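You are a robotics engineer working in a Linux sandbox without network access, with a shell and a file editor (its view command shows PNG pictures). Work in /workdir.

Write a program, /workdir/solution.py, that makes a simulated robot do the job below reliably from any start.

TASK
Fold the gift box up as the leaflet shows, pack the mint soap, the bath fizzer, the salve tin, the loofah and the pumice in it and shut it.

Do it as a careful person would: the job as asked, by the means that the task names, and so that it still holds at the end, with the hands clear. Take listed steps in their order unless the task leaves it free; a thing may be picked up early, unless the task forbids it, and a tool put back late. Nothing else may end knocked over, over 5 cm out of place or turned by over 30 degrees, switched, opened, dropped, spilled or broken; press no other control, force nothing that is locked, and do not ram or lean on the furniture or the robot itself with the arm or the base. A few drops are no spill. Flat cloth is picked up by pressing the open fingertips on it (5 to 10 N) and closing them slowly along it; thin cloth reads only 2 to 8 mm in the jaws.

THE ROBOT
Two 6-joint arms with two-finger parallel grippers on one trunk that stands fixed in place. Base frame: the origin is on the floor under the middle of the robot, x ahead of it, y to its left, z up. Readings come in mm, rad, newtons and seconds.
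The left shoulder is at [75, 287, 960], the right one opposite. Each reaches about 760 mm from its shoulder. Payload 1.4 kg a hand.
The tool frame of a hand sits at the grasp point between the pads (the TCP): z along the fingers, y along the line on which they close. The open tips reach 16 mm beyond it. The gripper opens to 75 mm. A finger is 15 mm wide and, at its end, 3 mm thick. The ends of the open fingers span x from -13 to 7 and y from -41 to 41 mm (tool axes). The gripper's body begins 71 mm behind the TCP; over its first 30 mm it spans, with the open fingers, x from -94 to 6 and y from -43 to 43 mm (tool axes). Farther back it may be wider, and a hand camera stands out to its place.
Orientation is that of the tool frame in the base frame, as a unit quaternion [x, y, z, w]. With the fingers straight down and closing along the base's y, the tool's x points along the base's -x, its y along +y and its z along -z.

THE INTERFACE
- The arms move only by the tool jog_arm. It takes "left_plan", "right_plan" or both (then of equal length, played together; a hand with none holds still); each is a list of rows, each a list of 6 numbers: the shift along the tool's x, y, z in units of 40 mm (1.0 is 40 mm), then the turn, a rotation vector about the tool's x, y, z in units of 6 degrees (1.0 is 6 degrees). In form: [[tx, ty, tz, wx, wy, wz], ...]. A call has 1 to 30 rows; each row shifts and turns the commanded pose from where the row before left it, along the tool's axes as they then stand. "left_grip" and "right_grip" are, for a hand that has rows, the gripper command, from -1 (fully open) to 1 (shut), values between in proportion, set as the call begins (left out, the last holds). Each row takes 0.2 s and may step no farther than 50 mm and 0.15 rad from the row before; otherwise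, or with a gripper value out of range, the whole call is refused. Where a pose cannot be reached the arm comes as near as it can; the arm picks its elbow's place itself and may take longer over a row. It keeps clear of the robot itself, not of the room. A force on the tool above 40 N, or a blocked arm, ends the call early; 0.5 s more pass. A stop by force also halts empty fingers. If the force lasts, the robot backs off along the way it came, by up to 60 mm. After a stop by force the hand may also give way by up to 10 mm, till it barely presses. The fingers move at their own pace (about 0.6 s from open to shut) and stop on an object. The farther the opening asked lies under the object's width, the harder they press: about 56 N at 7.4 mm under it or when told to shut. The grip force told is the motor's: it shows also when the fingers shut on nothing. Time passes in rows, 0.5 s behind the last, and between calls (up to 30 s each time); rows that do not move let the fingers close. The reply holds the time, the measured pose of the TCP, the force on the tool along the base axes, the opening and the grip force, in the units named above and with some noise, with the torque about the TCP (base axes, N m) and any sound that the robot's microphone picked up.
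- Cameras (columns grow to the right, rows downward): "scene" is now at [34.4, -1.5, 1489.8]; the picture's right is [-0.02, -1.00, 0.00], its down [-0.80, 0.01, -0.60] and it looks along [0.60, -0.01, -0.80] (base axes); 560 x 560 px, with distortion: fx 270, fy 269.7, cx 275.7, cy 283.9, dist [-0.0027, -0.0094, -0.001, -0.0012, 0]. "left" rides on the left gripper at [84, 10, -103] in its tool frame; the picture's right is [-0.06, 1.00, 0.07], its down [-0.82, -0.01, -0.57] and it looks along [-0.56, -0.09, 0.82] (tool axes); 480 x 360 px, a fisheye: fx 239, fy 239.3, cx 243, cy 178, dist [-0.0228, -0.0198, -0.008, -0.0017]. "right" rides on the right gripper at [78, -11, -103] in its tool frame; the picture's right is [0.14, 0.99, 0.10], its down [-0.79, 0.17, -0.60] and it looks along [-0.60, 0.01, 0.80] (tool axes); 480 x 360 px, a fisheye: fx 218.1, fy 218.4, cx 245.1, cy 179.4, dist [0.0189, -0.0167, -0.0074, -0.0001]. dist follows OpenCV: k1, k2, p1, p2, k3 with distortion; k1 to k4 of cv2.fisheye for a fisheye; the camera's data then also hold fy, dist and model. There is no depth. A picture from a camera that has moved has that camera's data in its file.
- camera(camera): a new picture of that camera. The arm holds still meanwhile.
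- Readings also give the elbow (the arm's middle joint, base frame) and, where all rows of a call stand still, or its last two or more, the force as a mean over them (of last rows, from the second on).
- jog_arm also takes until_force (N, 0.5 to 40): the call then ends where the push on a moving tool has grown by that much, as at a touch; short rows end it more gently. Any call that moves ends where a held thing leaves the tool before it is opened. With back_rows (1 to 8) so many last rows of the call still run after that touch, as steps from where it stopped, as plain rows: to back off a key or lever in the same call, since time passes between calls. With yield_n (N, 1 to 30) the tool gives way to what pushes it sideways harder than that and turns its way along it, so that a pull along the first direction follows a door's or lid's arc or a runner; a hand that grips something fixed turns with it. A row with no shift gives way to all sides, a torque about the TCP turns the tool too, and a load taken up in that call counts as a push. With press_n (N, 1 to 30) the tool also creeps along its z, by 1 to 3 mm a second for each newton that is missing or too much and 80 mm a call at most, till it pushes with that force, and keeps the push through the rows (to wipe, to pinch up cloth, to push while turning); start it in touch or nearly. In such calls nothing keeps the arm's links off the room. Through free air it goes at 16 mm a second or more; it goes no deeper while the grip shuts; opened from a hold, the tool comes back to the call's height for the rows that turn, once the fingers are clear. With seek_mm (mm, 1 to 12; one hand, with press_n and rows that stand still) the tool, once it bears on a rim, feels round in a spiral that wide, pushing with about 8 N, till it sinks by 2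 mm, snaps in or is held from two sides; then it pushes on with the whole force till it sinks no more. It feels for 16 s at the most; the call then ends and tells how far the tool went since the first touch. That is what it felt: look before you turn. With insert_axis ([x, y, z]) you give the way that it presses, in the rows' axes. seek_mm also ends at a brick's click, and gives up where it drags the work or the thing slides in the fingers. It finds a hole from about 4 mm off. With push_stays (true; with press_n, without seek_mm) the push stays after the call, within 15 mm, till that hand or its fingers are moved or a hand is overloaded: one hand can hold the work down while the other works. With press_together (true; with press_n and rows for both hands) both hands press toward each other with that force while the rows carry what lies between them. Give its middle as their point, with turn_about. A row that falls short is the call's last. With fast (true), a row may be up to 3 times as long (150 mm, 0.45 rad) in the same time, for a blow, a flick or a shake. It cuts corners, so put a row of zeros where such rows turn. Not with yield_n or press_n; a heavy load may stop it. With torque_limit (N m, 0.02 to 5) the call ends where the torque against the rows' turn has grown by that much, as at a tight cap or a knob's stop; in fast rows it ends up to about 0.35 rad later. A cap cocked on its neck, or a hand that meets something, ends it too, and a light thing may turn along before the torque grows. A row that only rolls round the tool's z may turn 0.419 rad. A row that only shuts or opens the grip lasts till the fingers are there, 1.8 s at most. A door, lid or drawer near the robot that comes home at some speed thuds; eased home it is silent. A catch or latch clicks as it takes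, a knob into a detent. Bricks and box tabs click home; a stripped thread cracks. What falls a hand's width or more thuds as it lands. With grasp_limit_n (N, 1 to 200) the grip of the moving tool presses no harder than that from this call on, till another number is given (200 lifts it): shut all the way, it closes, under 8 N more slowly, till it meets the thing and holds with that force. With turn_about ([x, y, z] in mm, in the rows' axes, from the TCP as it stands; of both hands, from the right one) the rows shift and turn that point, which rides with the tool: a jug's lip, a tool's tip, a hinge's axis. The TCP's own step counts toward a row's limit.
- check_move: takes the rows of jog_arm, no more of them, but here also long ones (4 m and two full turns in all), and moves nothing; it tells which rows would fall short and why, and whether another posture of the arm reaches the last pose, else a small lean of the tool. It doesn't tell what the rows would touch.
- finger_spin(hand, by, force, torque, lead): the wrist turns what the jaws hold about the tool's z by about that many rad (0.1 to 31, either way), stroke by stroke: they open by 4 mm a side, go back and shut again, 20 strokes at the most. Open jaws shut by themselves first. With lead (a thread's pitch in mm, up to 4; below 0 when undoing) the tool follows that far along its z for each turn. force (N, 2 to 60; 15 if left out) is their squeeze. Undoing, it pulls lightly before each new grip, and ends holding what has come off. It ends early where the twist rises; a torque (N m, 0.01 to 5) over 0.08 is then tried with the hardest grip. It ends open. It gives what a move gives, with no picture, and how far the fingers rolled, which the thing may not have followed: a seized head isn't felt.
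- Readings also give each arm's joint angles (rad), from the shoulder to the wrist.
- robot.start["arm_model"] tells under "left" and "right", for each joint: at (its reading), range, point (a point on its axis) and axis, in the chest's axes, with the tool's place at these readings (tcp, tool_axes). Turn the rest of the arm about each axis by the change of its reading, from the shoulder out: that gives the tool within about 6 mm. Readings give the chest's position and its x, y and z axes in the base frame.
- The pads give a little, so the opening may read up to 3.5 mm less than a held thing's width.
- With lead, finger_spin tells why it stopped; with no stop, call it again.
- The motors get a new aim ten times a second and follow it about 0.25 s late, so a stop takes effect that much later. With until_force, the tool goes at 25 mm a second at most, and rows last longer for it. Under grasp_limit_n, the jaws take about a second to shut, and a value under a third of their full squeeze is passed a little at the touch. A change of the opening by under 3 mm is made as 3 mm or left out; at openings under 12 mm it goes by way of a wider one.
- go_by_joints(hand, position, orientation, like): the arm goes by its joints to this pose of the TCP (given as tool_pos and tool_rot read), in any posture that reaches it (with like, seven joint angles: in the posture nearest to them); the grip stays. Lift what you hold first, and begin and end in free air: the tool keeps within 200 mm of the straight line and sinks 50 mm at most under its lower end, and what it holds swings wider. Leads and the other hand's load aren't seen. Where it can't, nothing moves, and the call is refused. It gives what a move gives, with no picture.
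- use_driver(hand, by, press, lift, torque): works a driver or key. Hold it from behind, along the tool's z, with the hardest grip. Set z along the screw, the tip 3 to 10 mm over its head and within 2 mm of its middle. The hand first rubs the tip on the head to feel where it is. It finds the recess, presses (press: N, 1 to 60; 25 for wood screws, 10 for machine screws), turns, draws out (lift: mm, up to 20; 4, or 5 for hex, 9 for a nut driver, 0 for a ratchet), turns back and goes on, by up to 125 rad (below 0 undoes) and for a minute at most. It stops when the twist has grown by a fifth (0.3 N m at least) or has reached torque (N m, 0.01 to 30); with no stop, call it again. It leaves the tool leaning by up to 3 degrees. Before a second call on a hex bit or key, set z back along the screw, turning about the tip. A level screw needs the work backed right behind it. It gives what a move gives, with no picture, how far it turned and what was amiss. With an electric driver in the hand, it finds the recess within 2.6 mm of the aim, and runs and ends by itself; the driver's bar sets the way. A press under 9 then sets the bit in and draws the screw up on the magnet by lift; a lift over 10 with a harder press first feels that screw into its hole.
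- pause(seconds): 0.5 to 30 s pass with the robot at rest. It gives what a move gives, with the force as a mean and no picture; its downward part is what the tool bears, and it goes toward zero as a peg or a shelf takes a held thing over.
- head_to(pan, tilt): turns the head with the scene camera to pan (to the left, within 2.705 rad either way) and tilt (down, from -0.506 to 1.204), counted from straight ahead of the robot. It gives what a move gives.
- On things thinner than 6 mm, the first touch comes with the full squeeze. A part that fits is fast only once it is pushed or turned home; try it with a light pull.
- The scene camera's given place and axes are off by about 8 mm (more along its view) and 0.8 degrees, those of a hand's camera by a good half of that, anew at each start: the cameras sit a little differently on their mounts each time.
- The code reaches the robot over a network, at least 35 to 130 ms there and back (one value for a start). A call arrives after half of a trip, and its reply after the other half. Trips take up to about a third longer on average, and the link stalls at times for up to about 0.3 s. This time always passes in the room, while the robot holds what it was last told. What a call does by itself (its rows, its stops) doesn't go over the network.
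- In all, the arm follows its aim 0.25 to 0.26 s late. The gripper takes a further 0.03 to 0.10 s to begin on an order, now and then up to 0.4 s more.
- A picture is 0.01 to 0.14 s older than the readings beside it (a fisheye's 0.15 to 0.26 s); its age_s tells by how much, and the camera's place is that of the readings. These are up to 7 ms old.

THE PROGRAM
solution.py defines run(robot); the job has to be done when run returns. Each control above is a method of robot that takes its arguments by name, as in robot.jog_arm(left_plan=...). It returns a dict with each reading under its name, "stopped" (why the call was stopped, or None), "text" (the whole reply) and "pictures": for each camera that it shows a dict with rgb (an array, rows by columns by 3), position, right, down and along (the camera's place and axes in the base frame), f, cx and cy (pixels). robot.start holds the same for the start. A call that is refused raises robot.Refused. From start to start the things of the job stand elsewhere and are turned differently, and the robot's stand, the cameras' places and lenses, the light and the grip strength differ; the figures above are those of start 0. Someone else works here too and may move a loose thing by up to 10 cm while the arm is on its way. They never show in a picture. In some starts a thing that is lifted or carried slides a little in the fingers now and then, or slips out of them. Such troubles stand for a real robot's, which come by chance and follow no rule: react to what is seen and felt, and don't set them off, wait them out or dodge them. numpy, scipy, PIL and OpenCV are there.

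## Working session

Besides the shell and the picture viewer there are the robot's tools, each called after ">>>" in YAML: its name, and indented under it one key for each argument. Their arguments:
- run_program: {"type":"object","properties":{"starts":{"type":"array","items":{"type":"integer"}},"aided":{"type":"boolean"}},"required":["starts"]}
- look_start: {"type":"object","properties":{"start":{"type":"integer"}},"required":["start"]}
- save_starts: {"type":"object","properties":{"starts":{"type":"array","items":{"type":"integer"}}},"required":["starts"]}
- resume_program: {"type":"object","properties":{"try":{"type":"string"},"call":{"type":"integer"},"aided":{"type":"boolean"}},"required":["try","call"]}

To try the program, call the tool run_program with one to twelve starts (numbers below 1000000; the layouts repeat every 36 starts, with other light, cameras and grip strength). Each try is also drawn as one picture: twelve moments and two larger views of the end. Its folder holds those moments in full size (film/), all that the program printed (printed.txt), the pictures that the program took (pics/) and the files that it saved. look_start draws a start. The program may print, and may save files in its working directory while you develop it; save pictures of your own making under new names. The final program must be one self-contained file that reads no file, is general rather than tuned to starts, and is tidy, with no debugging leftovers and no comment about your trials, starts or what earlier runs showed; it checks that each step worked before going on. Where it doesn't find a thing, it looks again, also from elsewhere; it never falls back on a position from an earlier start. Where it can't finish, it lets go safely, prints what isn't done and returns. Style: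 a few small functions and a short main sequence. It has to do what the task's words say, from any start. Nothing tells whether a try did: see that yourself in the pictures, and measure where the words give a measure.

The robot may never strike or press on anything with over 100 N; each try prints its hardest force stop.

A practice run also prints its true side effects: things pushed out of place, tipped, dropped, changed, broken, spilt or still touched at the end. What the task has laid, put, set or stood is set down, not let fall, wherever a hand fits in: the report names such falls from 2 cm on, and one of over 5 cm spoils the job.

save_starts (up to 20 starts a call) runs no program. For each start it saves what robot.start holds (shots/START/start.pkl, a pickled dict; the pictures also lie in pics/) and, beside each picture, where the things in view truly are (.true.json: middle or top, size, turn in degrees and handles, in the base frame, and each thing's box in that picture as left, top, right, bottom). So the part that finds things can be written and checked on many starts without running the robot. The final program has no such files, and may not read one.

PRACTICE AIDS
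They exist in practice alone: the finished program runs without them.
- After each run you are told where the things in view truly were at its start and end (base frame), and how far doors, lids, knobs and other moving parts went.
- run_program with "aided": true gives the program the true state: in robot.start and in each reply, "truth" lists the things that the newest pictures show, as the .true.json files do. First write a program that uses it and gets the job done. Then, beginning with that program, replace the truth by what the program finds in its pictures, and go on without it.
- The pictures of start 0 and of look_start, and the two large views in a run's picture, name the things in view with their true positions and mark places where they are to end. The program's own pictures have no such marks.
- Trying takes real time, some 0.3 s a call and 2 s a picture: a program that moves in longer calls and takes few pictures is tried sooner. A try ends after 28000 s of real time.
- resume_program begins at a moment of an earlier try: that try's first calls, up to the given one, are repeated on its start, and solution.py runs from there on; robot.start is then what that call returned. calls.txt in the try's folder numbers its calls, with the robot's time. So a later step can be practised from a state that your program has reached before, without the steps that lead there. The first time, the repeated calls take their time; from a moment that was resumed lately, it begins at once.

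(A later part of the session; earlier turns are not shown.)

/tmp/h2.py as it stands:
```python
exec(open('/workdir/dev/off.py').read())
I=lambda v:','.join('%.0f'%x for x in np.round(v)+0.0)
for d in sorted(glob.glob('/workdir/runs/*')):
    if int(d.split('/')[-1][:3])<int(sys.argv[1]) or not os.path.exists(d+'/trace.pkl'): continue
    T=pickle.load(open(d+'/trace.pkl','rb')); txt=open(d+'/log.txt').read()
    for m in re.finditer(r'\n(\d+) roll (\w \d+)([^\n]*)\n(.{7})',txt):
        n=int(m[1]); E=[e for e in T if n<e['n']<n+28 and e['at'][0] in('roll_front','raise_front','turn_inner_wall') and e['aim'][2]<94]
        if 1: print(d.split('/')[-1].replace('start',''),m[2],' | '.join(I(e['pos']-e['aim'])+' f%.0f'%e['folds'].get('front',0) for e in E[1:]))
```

>>> run_program:
  starts: [5,21,52,24,25,26]
  aided: true

```text
start 5: the program ran to its end; ended at 1244 s after 796 calls; force stops 1, the hardest at 49 N; side effects: none; picture: runs/100_start5/film.png
truly, at the start (base frame, mm): gift box middle [275.0, 277.0, 739.0], turned -4.0 degrees; mint soap middle [224.0, -80.0, 756.0], turned 29.0 degrees; gift box inside top [275.0, 279.0, 740.0], turned -4.0 degrees; bath fizzer middle [299.0, -80.0, 757.0], turned 23.0 degrees; salve tin middle [287.0, -11.0, 756.0], turned -37.0 degrees; loofah middle [221.0, -18.0, 759.0]; pumice middle [358.0, -37.0, 757.0], turned 7.0 degrees; gift box right side middle [396.0, 270.0, 739.0], turned to 0.0 degrees (shut 90.0, open 0.0); gift box right back ear middle [402.0, 370.0, 739.0], turned to 0.0 degrees (shut 90.0, open 0.0); treats board middle [290.0, -31.0, 742.0], turned 94.0 degrees; gift box right front ear middle [389.0, 167.0, 739.0], turned to -0.0 degrees (shut 90.0, open 0.0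); gift box back wall middle [281.0, 378.0, 739.0], turned to -0.0 degrees (shut 90.0, open 0.0); gift box front wall middle [269.0, 176.0, 739.0], turned to -0.0 degrees (shut 90.0, open 0.0); gift box wall top middle [267.0, 148.0, 739.0], turned to -0.0 degrees (shut 90.0, open 0.0); gift box inner wall middle [265.0, 121.0, 739.0], turned to -0.0 degrees (shut 90.0, open 0.0); gift box right lid wing middle [398.0, 470.0, 739.0], turned to 0.0 degrees (shut 90.0, open 0.0)
truly, at the end (base frame, mm): gift box middle [375.0, 304.0, 739.0], turned -40.0 degrees; mint soap middle [224.0, -80.0, 756.0], turned 29.0 degrees; gift box inside top [376.0, 305.0, 740.0], turned -40.0 degrees; bath fizzer middle [299.0, -80.0, 757.0], turned 23.0 degrees; salve tin middle [287.0, -11.0, 756.0], turned -37.0 degrees; loofah middle [221.0, -18.0, 759.0]; pumice middle [358.0, -37.0, 757.0], turned 7.0 degrees; gift box left back ear middle [371.0, 406.0, 763.0], turned to 86.3 degrees (shut 90.0, open 0.0); gift box left side middle [301.0, 367.0, 763.0], turned to 89.9 degrees (shut 90.0, open 0.0); gift box left lid wing middle [421.0, 528.0, 739.0], turned to 0.9 degrees (shut 90.0, open 0.0); gift box left front ear middle [274.0, 290.0, 763.0], turned to 84.8 degrees (shut 90.0, open 0.0); gift box back wall middle [441.0, 381.0, 739.0], turned to 0.1 degrees (shut 90.0, open 0.0); gift box lid middle [503.0, 454.0, 739.0], turned to -0.1 degrees (shut 90.0, open 0.0); gift box lid flap middle [562.0, 524.0, 739.0], turned to 0.2 degrees (shut 90.0, open 0.0); gift box right back ear middle [477.0, 316.0, 764.0], turned to 85.0 degrees (shut 90.0, open 0.0); gift box front wall middle [310.0, 228.0, 746.0], turned to 17.6 degrees (shut 90.0, open 0.0)
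truly, parts that move: gift box right side turns from 90 (shut) to 0 (open) degrees: 0 at the start, 0 to 152 on the way, 89 at the end; gift box right back ear turns from 90 (shut) to 0 (open) degrees: 0 at the start, -44.3 to 152.5 on the way, 85 at the end; gift box right front ear turns from 90 (shut) to 0 (open) degrees: -0 at the start, -43.8 to 162.7 on the way, 90.8 at the end; gift box back wall turns from 90 (shut) to 0 (open) degrees: -0 at the start, -1.4 to 0.5 on the way, 0.1 at the end; gift box front wall turns from 90 (shut) to 0 (open) degrees: -0 at the start, -0.1 to 36.8 on the way, 17.6 at the end; gift box wall top turns from 90 (shut) to 0 (open) degrees: -0 at the start, -0.2 to 9.2 on the way, 1.1 at the end; gift box inner wall turns from 90 (shut) to 0 (open) degrees: -0 at the start, -0 to 9 on the way, 1.2 at the end; gift box right lid wing turns from 90 (shut) to 0 (open) degrees: 0 at the start, 0 to 0.2 on the way, 0.2 at the end

start 21: the program ran to its end; ended at 1833 s after 1056 calls; force stops 0; side effects: none; picture: runs/100_start21/film.png
truly, at the start (base frame, mm): gift box middle [415.0, 214.0, 732.0], turned -58.0 degrees; mint soap middle [564.0, -181.0, 748.0], turned 158.0 degrees; gift box inside top [416.0, 215.0, 733.0], turned -58.0 degrees; bath fizzer middle [501.0, -150.0, 751.0], turned -165.0 degrees; salve tin middle [635.0, -131.0, 749.0], turned -101.0 degrees; loofah middle [567.0, -76.0, 750.0]; pumice middle [648.0, -41.0, 749.0], turned -48.0 degrees; gift box wall top middle [306.0, 145.0, 732.0], turned to -0.0 degrees (shut 90.0, open 0.0); gift box inner wall middle [282.0, 131.0, 732.0], turned to -0.0 degrees (shut 90.0, open 0.0); gift box front wall middle [329.0, 160.0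, 732.0], turned to -0.0 degrees (shut 90.0, open 0.0); gift box right front ear middle [393.0, 57.0, 732.0], turned to -0.0 degrees (shut 90.0, open 0.0); gift box right side middle [479.0, 112.0, 732.0], turned to 0.0 degrees (shut 90.0, open 0.0); gift box left front ear middle [264.0, 262.0, 732.0], turned to -0.0 degrees (shut 90.0, open 0.0); gift box left side middle [350.0, 317.0, 732.0], turned to 0.0 degrees (shut 90.0, open 0.0); gift box back wall middle [500.0, 268.0, 732.0], turned to -0.0 degrees (shut 90.0, open 0.0); gift box right back ear middle [564.0, 166.0, 732.0], turned to 0.0 degrees (shut 90.0, open 0.0)
truly, at the end (base frame, mm): gift box middle [393.0, 63.0, 732.0], turned 10.0 degrees; mint soap middle [448.0, 47.0, 743.0], turned 173.0 degrees; gift box inside top [393.0, 65.0, 733.0], turned 10.0 degrees; bath fizzer middle [501.0, -149.0, 751.0], turned -165.0 degrees; salve tin middle [611.0, -136.0, 749.0], turned -107.0 degrees; loofah middle [568.0, -76.0, 750.0]; pumice middle [774.0, -48.0, 741.0], turned -78.0 degrees; treats board middle [591.0, -96.0, 734.0], turned 145.0 degrees; gift box right side middle [488.0, 79.0, 756.0], turned to 90.7 degrees (shut 90.0, open 0.0); toy mast middle [600.0, -78.0, 504.0], turned 134.0 degrees; paddle guard middle [757.0, -126.0, 478.0], turned 134.0 degrees; gift box wall top middle [406.0, -10.0, 781.0], turned to 87.2 degrees (shut 90.0, open 0.0); gift box front wall middle [406.0, -13.0, 756.0], turned to 89.4 degrees (shut 90.0, open 0.0); gift box inner wall middle [405.0, -6.0, 757.0], turned to 91.9 degrees (shut 90.0, open 0.0); gift box right back ear middle [449.0, 146.0, 756.0], turned to 91.0 degrees (shut 90.0, open 0.0); toy funnel middle [671.0, -152.0, 479.0], turned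 134.0 degrees
truly, parts that move: gift box wall top turns from 90 (shut) to 0 (open) degrees: -0 at the start, -0 to 98.1 on the way, 87.2 at the end; gift box inner wall turns from 90 (shut) to 0 (open) degrees: -0 at the start, -0 to 108.9 on the way, 91.9 at the end; gift box front wall turns from 90 (shut) to 0 (open) degrees: -0 at the start, -0 to 90.9 on the way, 89.4 at the end; gift box right front ear turns from 90 (shut) to 0 (open) degrees: -0 at the start, -24.2 to 146.5 on the way, 89.6 at the end; gift box right side turns from 90 (shut) to 0 (open) degrees: 0 at the start, 0 to 146.4 on the way, 90.7 at the end; gift box left front ear turns from 90 (shut) to 0 (open) degrees: -0 at the start, -35.6 to 160 on the way, 89.6 at the end; gift box left side turns from 90 (shut) to 0 (open) degrees: 0 at the start, 0 to 150 on the way, 89.2 at the end; gift box back wall turns from 90 (shut) to 0 (open) degrees: -0 at the start, -1.8 to 55.3 on the way, 21.7 at the end

start 52: the program ran to its end; ended at 1288 s after 847 calls; force stops 0; side effects: none; picture: runs/100_start52/film.png
truly, at the start (base frame, mm): gift box middle [471.0, 174.0, 740.0], turned -79.0 degrees; mint soap middle [560.0, -179.0, 758.0], turned 65.0 degrees; gift box inside top [472.0, 174.0, 742.0], turned -79.0 degrees; bath fizzer middle [543.0, -244.0, 758.0], turned -9.0 degrees; salve tin middle [509.0, -142.0, 758.0], turned -109.0 degrees; loofah middle [458.0, -236.0, 759.0]; pumice middle [424.0, -159.0, 758.0], turned -116.0 degrees; gift box inner wall middle [317.0, 143.0, 740.0], turned to -0.0 degrees (shut 90.0, open 0.0); gift box wall top middle [344.0, 148.0, 740.0], turned to -0.0 degrees (shut 90.0, open 0.0); gift box front wall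 middle [371.0, 154.0, 740.0], turned to -0.0 degrees (shut 90.0, open 0.0); gift box right front ear middle [394.0, 35.0, 740.0], turned to -0.0 degrees (shut 90.0, open 0.0); gift box right side middle [495.0, 55.0, 740.0], turned to 0.0 degrees (shut 90.0, open 0.0); gift box left front ear middle [346.0, 272.0, 740.0], turned to -0.0 degrees (shut 90.0, open 0.0); gift box left side middle [447.0, 293.0, 740.0], turned to 0.0 degrees (shut 90.0, open 0.0); gift box back wall middle [570.0, 194.0, 740.0], turned to -0.0 degrees (shut 90.0, open 0.0); gift box right back ear middle [593.0, 75.0, 740.0], turned to 0.0 degrees (shut 90.0, open 0.0)
truly, at the end (base frame, mm): gift box middle [350.0, 67.0, 740.0], turned -12.0 degrees; mint soap middle [293.0, 45.0, 753.0], turned -14.0 degrees; gift box inside top [350.0, 69.0, 742.0], turned -12.0 degrees; bath fizzer middle [298.0, 104.0, 753.0], turned -80.0 degrees; salve tin middle [346.0, 45.0, 752.0], turned 180.0 degrees; loofah middle [379.0, 97.0, 753.0]; pumice middle [398.0, 28.0, 752.0], turned -37.0 degrees; treats board middle [489.0, -188.0, 743.0], turned -98.0 degrees; gift box left back ear middle [298.0, 153.0, 765.0], turned to 89.4 degrees (shut 90.0, open 0.0)
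truly, parts that move: gift box inner wall turns from 90 (shut) to 0 (open) degrees: -0 at the start, -0 to 108.6 on the way, 97.2 at the end; gift box wall top turns from 90 (shut) to 0 (open) degrees: -0 at the start, -0 to 97.7 on the way, 81.9 at the end; gift box front wall turns from 90 (shut) to 0 (open) degrees: -0 at the start, -0 to 90.6 on the way, 89.5 at the end; gift box right front ear turns from 90 (shut) to 0 (open) degrees: -0 at the start, -32.8 to 159.1 on the way, 89.6 at the end; gift box right side turns from 90 (shut) to 0 (open) degrees: 0 at the start, 0 to 149.3 on the way, 90.4 at the end; gift box left front ear turns from 90 (shut) to 0 (open) degrees: -0 at the start, -27.8 to 151 on the way, 89.6 at the end; gift box left side turns from 90 (shut) to 0 (open) degrees: 0 at the start, 0 to 148.1 on the way, 90.1 at the end; gift box back wall turns from 90 (shut) to 0 (open) degrees: -0 at the start, -1.3 to 87.7 on the way, 87.7 at the end

start 24: the program ran to its end; ended at 1341 s after 828 calls; force stops 0; side effects: none; picture: runs/100_start24/film.png
truly, at the start (base frame, mm): gift box middle [412.0, 330.0, 744.0], turned -16.0 degrees; mint soap middle [448.0, -74.0, 762.0], turned -43.0 degrees; gift box inside top [412.0, 332.0, 745.0], turned -16.0 degrees; bath fizzer middle [392.0, -16.0, 764.0], turned -149.0 degrees; salve tin middle [498.0, -51.0, 762.0], turned -177.0 degrees; loofah middle [459.0, 35.0, 764.0]; pumice middle [522.0, 63.0, 762.0], turned 69.0 degrees; gift box left front ear middle [268.0, 264.0, 744.0], turned to -0.0 degrees (shut 90.0, open 0.0); gift box front wall middle [385.0, 233.0, 744.0], turned to -0.0 degrees (shut 90.0, open 0.0); gift box wall top middle [377.0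, 206.0, 744.0], turned to -0.0 degrees (shut 90.0, open 0.0); gift box inner wall middle [370.0, 179.0, 744.0], turned to -0.0 degrees (shut 90.0, open 0.0); gift box left side middle [295.0, 363.0, 744.0], turned to 0.0 degrees (shut 90.0, open 0.0); gift box right front ear middle [501.0, 199.0, 744.0], turned to -0.0 degrees (shut 90.0, open 0.0); gift box left back ear middle [322.0, 460.0, 744.0], turned to 0.0 degrees (shut 90.0, open 0.0); gift box back wall middle [439.0, 428.0, 744.0], turned to -0.0 degrees (shut 90.0, open 0.0); gift box right side middle [528.0, 298.0, 744.0], turned to 0.0 degrees (shut 90.0, open 0.0)
truly, at the end (base frame, mm): gift box middle [336.0, 206.0, 744.0], turned -1.0 degrees; gift box inside top [336.0, 208.0, 745.0], turned -1.0 degrees; bath fizzer middle [348.0, 216.0, 758.0], turned 77.0 degrees; salve tin middle [296.0, 253.0, 756.0], turned -92.0 degrees; loofah middle [382.0, 250.0, 758.0]; pumice middle [394.0, 182.0, 756.0], turned 87.0 degrees; gift box left back ear middle [269.0, 281.0, 768.0], turned to 89.4 degrees (shut 90.0, open 0.0); gift box back wall middle [338.0, 284.0, 768.0], turned to 87.5 degrees (shut 90.0, open 0.0); gift box right back ear middle [406.0, 279.0, 768.0], turned to 89.5 degrees (shut 90.0, open 0.0); gift box left lid wing middle [245.0, 212.0, 772.0], turned to 92.8 degrees (shut 90.0, open 0.0); gift box lid middle [336.0, 213.0, 791.0], turned to 93.9 degrees (shut 90.0, open 0.0); gift box left side middle [240.0, 208.0, 768.0], turned to 90.2 degrees (shut 90.0, open 0.0); gift box right lid wing middle [427.0, 209.0, 772.0], turned to 93.2 degrees (shut 90.0, open 0.0); gift box right side middle [433.0, 205.0, 768.0], turned to 90.6 degrees (shut 90.0, open 0.0)
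truly, parts that move: gift box left front ear turns from 90 (shut) to 0 (open) degrees: -0 at the start, -27.8 to 153.6 on the way, 89.6 at the end; gift box front wall turns from 90 (shut) to 0 (open) degrees: -0 at the start, -0.8 to 90.6 on the way, 89.5 at the end; gift box wall top turns from 90 (shut) to 0 (open) degrees: -0 at the start, -0.2 to 97.3 on the way, 83.5 at the end; gift box inner wall turns from 90 (shut) to 0 (open) degrees: -0 at the start, -0 to 109.9 on the way, 95.6 at the end; gift box left side turns from 90 (shut) to 0 (open) degrees: 0 at the start, 0 to 148 on the way, 90.2 at the end; gift box right front ear turns from 90 (shut) to 0 (open) degrees: -0 at the start, -33.6 to 152 on the way, 89.6 at the end; gift box left back ear turns from 90 (shut) to 0 (open) degrees: 0 at the start, -27.8 to 158.2 on the way, 89.4 at the end; gift box back wall turns from 90 (shut) to 0 (open) degrees: -0 at the start, -1.3 to 87.5 on the way, 87.5 at the end

start 25: the program ran to its end; ended at 1402 s after 902 calls; force stops 0; side effects: none; picture: runs/100_start25/film.png
truly, at the start (base frame, mm): gift box middle [345.0, 126.0, 744.0], turned -78.0 degrees; mint soap middle [485.0, -226.0, 762.0], turned -55.0 degrees; gift box inside top [346.0, 126.0, 745.0], turned -78.0 degrees; bath fizzer middle [413.0, -249.0, 762.0], turned -114.0 degrees; salve tin middle [468.0, -143.0, 761.0], turned -177.0 degrees; loofah middle [375.0, -157.0, 762.0]; pumice middle [406.0, -69.0, 763.0], turned 62.0 degrees; gift box front wall middle [245.0, 105.0, 744.0], turned to -0.0 degrees (shut 90.0, open 0.0); treats board middle [440.0, -145.0, 747.0], turned -169.0 degrees; gift box wall top middle [218.0, 100.0, 744.0],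 turned to -0.0 degrees (shut 90.0, open 0.0); gift box right front ear middle [269.0, -13.0, 744.0], turned to -0.0 degrees (shut 90.0, open 0.0); gift box inner wall middle [191.0, 94.0, 744.0], turned to -0.0 degrees (shut 90.0, open 0.0); gift box right side middle [369.0, 7.0, 744.0], turned to 0.0 degrees (shut 90.0, open 0.0); gift box left front ear middle [220.0, 223.0, 744.0], turned to -0.0 degrees (shut 90.0, open 0.0); gift box left side middle [320.0, 245.0, 744.0], turned to 0.0 degrees (shut 90.0, open 0.0); gift box back wall middle [444.0, 147.0, 744.0], turned to -0.0 degrees (shut 90.0, open 0.0)
truly, at the end (base frame, mm): gift box middle [351.0, 93.0, 744.0], turned 0.0 degrees; mint soap middle [403.0, 64.0, 756.0], turned -25.0 degrees; gift box inside top [351.0, 94.0, 745.0], turned 0.0 degrees; salve tin middle [346.0, 70.0, 755.0], turned -176.0 degrees; loofah middle [403.0, 129.0, 756.0]; pumice middle [296.0, 61.0, 757.0], turned 32.0 degrees; treats board middle [440.0, -146.0, 747.0], turned -169.0 degrees; gift box left back ear middle [283.0, 166.0, 768.0], turned to 89.4 degrees (shut 90.0, open 0.0); gift box back wall middle [352.0, 170.0, 768.0], turned to 87.5 degrees (shut 90.0, open 0.0)
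truly, parts that move: gift box front wall turns from 90 (shut) to 0 (open) degrees: -0 at the start, -0.9 to 90.7 on the way, 89.4 at the end; gift box wall top turns from 90 (shut) to 0 (open) degrees: -0 at the start, -0 to 97.3 on the way, 83.8 at the end; gift box right front ear turns from 90 (shut) to 0 (open) degrees: -0 at the start, -42.5 to 152 on the way, 89.6 at the end; gift box inner wall turns from 90 (shut) to 0 (open) degrees: -0 at the start, -0 to 107.9 on the way, 95.3 at the end; gift box right side turns from 90 (shut) to 0 (open) degrees: 0 at the start, 0 to 151.7 on the way, 91.1 at the end; gift box left front ear turns from 90 (shut) to 0 (open) degrees: -0 at the start, -34.5 to 143.6 on the way, 89.6 at the end; gift box left side turns from 90 (shut) to 0 (open) degrees: 0 at the start, 0 to 149.7 on the way, 90.1 at the end; gift box back wall turns from 90 (shut) to 0 (open) degrees: -0 at the start, -1.6 to 87.5 on the way, 87.5 at the end

start 26: the program ran to its end; ended at 1224 s after 780 calls; force stops 0; side effects: none; picture: runs/100_start26/film.png
truly, at the start (base frame, mm): gift box middle [412.0, 116.0, 744.0], turned -138.0 degrees; mint soap middle [334.0, -145.0, 763.0], turned 91.0 degrees; gift box inside top [413.0, 115.0, 746.0], turned -138.0 degrees; bath fizzer middle [409.0, -153.0, 764.0], turned -150.0 degrees; salve tin middle [292.0, -239.0, 762.0], turned -108.0 degrees; loofah middle [379.0, -262.0, 763.0]; pumice middle [338.0, -323.0, 763.0], turned 146.0 degrees; treats board middle [349.0, -239.0, 747.0], turned -4.0 degrees; gift box right side middle [322.0, 35.0, 744.0], turned to 0.0 degrees (shut 90.0, open 0.0); gift box right front ear middle [254.0, 111.0, 744.0],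 turned to -0.0 degrees (shut 90.0, open 0.0); gift box right lid wing middle [464.0, -107.0, 744.0], turned to 0.0 degrees (shut 90.0, open 0.0); gift box right back ear middle [390.0, -40.0, 744.0], turned to 0.0 degrees (shut 90.0, open 0.0); gift box front wall middle [344.0, 191.0, 744.0], turned to -0.0 degrees (shut 90.0, open 0.0); gift box wall top middle [325.0, 212.0, 744.0], turned to -0.0 degrees (shut 90.0, open 0.0); gift box inner wall middle [307.0, 233.0, 744.0], turned to -0.0 degrees (shut 90.0, open 0.0); gift box back wall middle [480.0, 41.0, 744.0], turned to -0.0 degrees (shut 90.0, open 0.0)
truly, at the end (base frame, mm): gift box middle [371.0, 82.0, 744.0], turned -12.0 degrees; mint soap middle [312.0, 61.0, 757.0], turned 19.0 degrees; gift box inside top [372.0, 84.0, 746.0], turned -12.0 degrees; bath fizzer middle [367.0, 58.0, 758.0], turned -161.0 degrees; salve tin middle [319.0, 107.0, 756.0], turned -119.0 degrees; loofah middle [425.0, 111.0, 757.0]; pumice middle [417.0, 44.0, 757.0], turned -47.0 degrees; treats board middle [349.0, -239.0, 747.0], turned -5.0 degrees; gift box left back ear middle [319.0, 168.0, 769.0], turned to 89.5 degrees (shut 90.0, open 0.0)
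truly, parts that move: gift box right side turns from 90 (shut) to 0 (open) degrees: 0 at the start, 0 to 146.5 on the way, 90.4 at the end; gift box right front ear turns from 90 (shut) to 0 (open) degrees: -0 at the start, -24.2 to 157.6 on the way, 89.6 at the end; gift box right lid wing turns from 90 (shut) to 0 (open) degrees: 0 at the start, 0 to 155.6 on the way, 92.1 at the end; gift box right back ear turns from 90 (shut) to 0 (open) degrees: 0 at the start, -24.6 to 160.1 on the way, 89.2 at the end; gift box front wall turns from 90 (shut) to 0 (open) degrees: -0 at the start, -0 to 90.7 on the way, 89.4 at the end; gift box wall top turns from 90 (shut) to 0 (open) degrees: -0 at the start, -0 to 97.3 on the way, 94.4 at the end; gift box inner wall turns from 90 (shut) to 0 (open) degrees: -0 at the start, -0.1 to 108.9 on the way, 84.7 at the end; gift box back wall turns from 90 (shut) to 0 (open) degrees: -0 at the start, -1.3 to 90.5 on the way, 89.1 at the end
```

```bash
cd /workdir && dev/L 6; sed -i "s/e\['at'\]\[0\]=='roll_front'/e['at'][0] in('roll_front','raise_front','turn_inner_wall') and e['aim'][2]<94/; s/n+26/n+28/; s/if 'RECOV' not in m\[4\]/if 1/" /tmp/h2.py; python3 /tmp/h2.py 100
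```

```text
##### 100_start21 
box [416 210 730 33]  ls=18 ls=29 ls=64 rs=17/20 rs=26/32
115 carry ll [348 267 -20] > rs=26  rs=66 ls=89
172 bend L rs > ls=76 rs=87  ls=89 lfe=92 lbe=92 rbe=93 [372 134 25] rfe=84
319 tip L front > front=20 
338 roll R 27 ~~ 373 click, click > front=89 top=90/81 inner=89/99 lfe=90 rfe=90 
383 carry lr [240 305 45] >  rw=8 lw=24 lw=64 lw=92 rw=28 rw=66 rw=94 flap=23 flap=67 flap=72
591 tip L back > top=87/81 rs=92 
609 tip L back > inner=92/99 back=10 
627 tip L back > back=22 == pack 645 t=1034  [240 39 45] [396 58 100]
685 take R [-270 -119 9] lean20 mint [-3 -10 7] put [-25 -48] [-2 -7 -5] 
711 take L [-154 -240 9] lean31 pumi [5 4 8] 
slipped [(array([54, 75]), np.float64(0.61), 'mint [-83 -129 9]')] 
736 take L [-165 -266 9] lean31 pumi [6 3 8] 
754 take L [-162 -306 2] lean31 pumi [4 7 15] 
772 take L [-162 -321 2] lean31 pumi [5 6 14] tilt42 
790 take L [-176 -326 2] lean31 pumi [7 4 12] tilt23 
808 take R [-188 -336 2] lean31 pumi [11 7 7] 
827 take R [-172 -322 2] lean31 pumi [-9 -13 7] 
845 take L [-179 -355 2] lean31 pumi [3 9 7] 
863 take R [-170 -334 2] lean31 pumi [-7 -14 7] 
881 take R [-183 -342 2] lean31 pumi [6 -12 7] 
900 take R [-183 -349 2] lean31 pumi [3 -10 7] 
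918 take R [-182 -347 2] lean31 pumi [1 -11 7] 
936 take R [-180 -345 2] lean31 pumi [0 -10 7] 
954 take R [-179 -344 2] lean31 pumi [0 -11 7] 
972 take R [-179 -344 2] lean31 pumi [0 -12 7] 
990 take R [-177 -345 2] lean31 pumi [-1 -12 7] 
1008 take R [-179 -345 2] lean31 pumi [2 -11 7] 
1026 take R [-182 -370 2] lean30 pumi [5 13 7] 
1045 take L [-179 -373 2] lean31 pumi [3 14 7] 
END only 2 of the 5 treats are in the box 
##### 100_start24 
box [412 333 743 75]  ls=17 ls=27 ls=63
83 carry ll [396 324 20] >  rs=17
119 bend L ls > ls=88 rs=16  rs=28/32 rs=66 rs=89 lfe=88 lbe=90 [348 210 35] rfe=87 [288 324 80] rbe=96 [372 229 40]
336 tip L front > front=19/23 
355 roll R 27 ~~ 388 click, click > front=90 top=82 inner=97 lfe=90 rfe=90 
399 carry lr [264 305 20] >  rw=23 lw=23 lw=39 lw=66 lw=93 rw=66 rw=94 flap=23/27
565 carry lr [324 210 80] >  flap=67 flap=72
619 tip L back > back=23 == pack 637 t=992  [336 210 90]mint pumi loof 
736 take L [-234 -59 9] lean0 bath [0 2 11] !743 salv bath 
794 shut L !814 > back=88 lid=94 flap=86 rbe=90/100 == end 828 t=1341 
##### 100_start25 
box [346 126 743 12]  ls=19 ls=30 ls=64
81 carry ll [324 229 -20] >  ls=89 [240 172 -10]
134 carry ll [312 229 45] >  rs=18 rs=25 rs=68 rs=90 lbe=87 rbe=92 rfe=87 [240 20 50] [324 267 -30] lfe=82 [336 267 -30]
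368 tip L front > front=20  [240 20 50] [336 134 40]
421 roll R 33 
RECOVER something is in the way  [348 115 35]
461 roll R 27 ~~ 499 click, click > front=90 top=83 inner=96 lfe=90 rs=90 rfe=90  lw=23 lw=64
546 carry lr [252 286 45] >  rw=24
581 bend L -10 lw > lw=92 rw=18  rw=36 rw=65 rw=94 flap=24 flap=67
697 tip L back > rs=92 
715 tip L back > back=22 == pack 733 t=1123  [348 96 90]mint pumi loof bath salv 
871 shut L !888 > back=88 lid=94 flap=86 == end 902 t=1402 
##### 100_start26 
box [415 120 744 -48]  ls=17 ls=23 ls=66 ls=88 rs=17 rs=25/31 rs=64 rs=87/92 lfe=84
198 tuck L rfe 55 > rs=87 rfe=90  rbe=91 [240 20 30] lbe=86 [372 115 30]
303 tip L front > front=20 
322 roll R 20 !! 333 R OOR the arm would meet the robot's body; short by 5. !347 ~~ 359 click, click > front=89 top=94/81 inner=86/99 lfe=90 
370 carry ll [240 210 -40] >  rw=20 lw=22 lw=35 lw=65 lw=93 rw=34 rw=64 rw=92 flap=22
555 carry ll [372 96 70] >  flap=66/70
593 tip L back > back=22 rs=90 == pack 611 t=956  [360 96 80]pumi mint salv loof bath 
749 shut L !766 > back=89 lid=94/90 flap=86 lbe=90 == end 780 t=1224 
##### 100_start5 
box [275 276 738 87]  rs=16 rs=25/29
61 scoop L rs !! 72 row 7 (L hand): the force on the tool passed its limit at 4 
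RECOVER stopped in row 7 (L ha <s#15:59> rs=51/27 
79 scoop L 12 rs <l#17:55> > rs=66/62 
99 carry lr [288 324 60] > rs=66  rs=90 [240 362 10]
151 carry lr [300 362 -40] >  ls=17 ls=26 ls=68 ls=91
241 tuck L lfe 100 > ls=91 lfe=86/92  lbe=88 [264 191 0] [288 362 100] rbe=87 rfe=93
367 tip L front > front=18  [324 229 40]
405 roll R 33 
RECOVER something is in the way  [240 172 20] [324 229 40]
461 roll R 33 
RECOVER something is in the way  [324 229 40]
501 roll R 33 
RECOVER something is in the way  [324 229 40]
540 roll R 33 
RECOVER something is in the way  [324 229 40]
579 roll R 33 
RECOVER something is in the way  [324 229 40]
619 roll R 33 
RECOVER something is in the way  [324 229 40]
658 roll R 33 
RECOVER something is in the way  [324 229 40]
697 roll R 33 
RECOVER something is in the way  [324 229 40]
736 roll R 33 
RECOVER something is in the way  [324 229 40]
775 roll R 27 
RECOVER something is in the way 
END the card does not stay folded 
##### 100_start52 
box [465 173 738 12]  ls=16 ls=22 ls=63
82 carry ll [372 210 -10] >  ls=88 rs=17/20 rs=23/29 rs=66
173 bend L rs > ls=87 rs=89 
192 tuck L lfe 75 > ls=88 lfe=86/82  lbe=93 [408 153 10] rfe=91 [324 153 -20]
296 tuck R rbe 0 > rs=89 rbe=95  [408 134 -10]
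336 tip L front > front=23 
355 roll R 20 ~~ 389 click, click > front=90 top=81 inner=98 lfe=90 
399 carry ll [276 286 0] <l#69:50> >  rw=20 lw=19 lw=30 lw=64 lw=93 rw=31 rw=65 rw=93 flap=22 flap=30
601 carry ll [348 210 80] <l#101:57> > ERR [9 1 0 0]  flap=65 flap=72
657 tip L back > back=23 == pack 676 t=1013  [348 77 80]pumi mint bath loof salv 
816 shut L !833 > back=88 lid=94 flap=85 lbe=89 == end 847 t=1288 
100_21 R 27 -14,0,-5 f42 | 5,1,4 f87 | 2,-1,3 f47 | 7,0,1 f64 | 7,0,6 f90 | 3,0,5 f91 | 0,0,-2 f90 | 3,0,2 f91 | 2,1,6 f90
100_24 R 27 -1,-2,1 f52 | 4,-1,3 f87 | 2,1,4 f47 | 6,-2,1 f62 | 8,-2,7 f90 | 4,-3,6 f91 | -4,0,-7 f86 | 2,-1,0 f88 | 2,-2,0 f89
100_25 R 33 -42,-5,-23 f28 | -80,-8,-28 f28
100_25 R 27 -6,-2,-1 f48 | 4,-1,3 f86 | 1,-1,3 f46 | 6,0,2 f62 | 7,-3,5 f90 | 4,-2,5 f91 | -2,0,-5 f86 | 3,-1,0 f88 | 3,-1,2 f89
100_26 R 20 -18,-7,-8 f38 | 1,-2,0 f84 | 2,2,1 f45 | 5,0,-3 f61 | 6,-1,2 f90 | 2,-2,2 f91 | -6,2,-8 f87 | 0,-2,-9 f88 | 2,-3,-2 f89
100_5 R 33 -38,-5,-26 f29 | -80,-6,-34 f29
100_5 R 33 -38,-4,-24 f29 | -80,-5,-33 f29
100_5 R 33 -36,-4,-26 f29 | -80,-4,-36 f29
100_5 R 33 -37,-4,-26 f30 | -80,-5,-36 f30
100_5 R 33 -37,-4,-27 f29 | -80,-5,-36 f29
100_5 R 33 -37,-4,-27 f30 | -80,-5,-37 f29
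100_5 R 33 -37,-4,-27 f30 | -80,-5,-36 f30
100_5 R 33 -37,-3,-27 f30 | -80,-4,-36 f29
100_5 R 33 -39,-4,-24 f29 | -80,-5,-33 f29
100_5 R 27 -39,-4,-24 f29 | -79,-5,-32 f26
100_52 R 20 -1,0,-4 f50 | 2,0,1 f85 | 3,1,3 f46 | 6,-1,-1 f62 | -2,-4,-4 f87 | 0,-5,1 f91 | -1,-4,-6 f90 | 5,-1,0 f90 | 8,-2,4 f90
```

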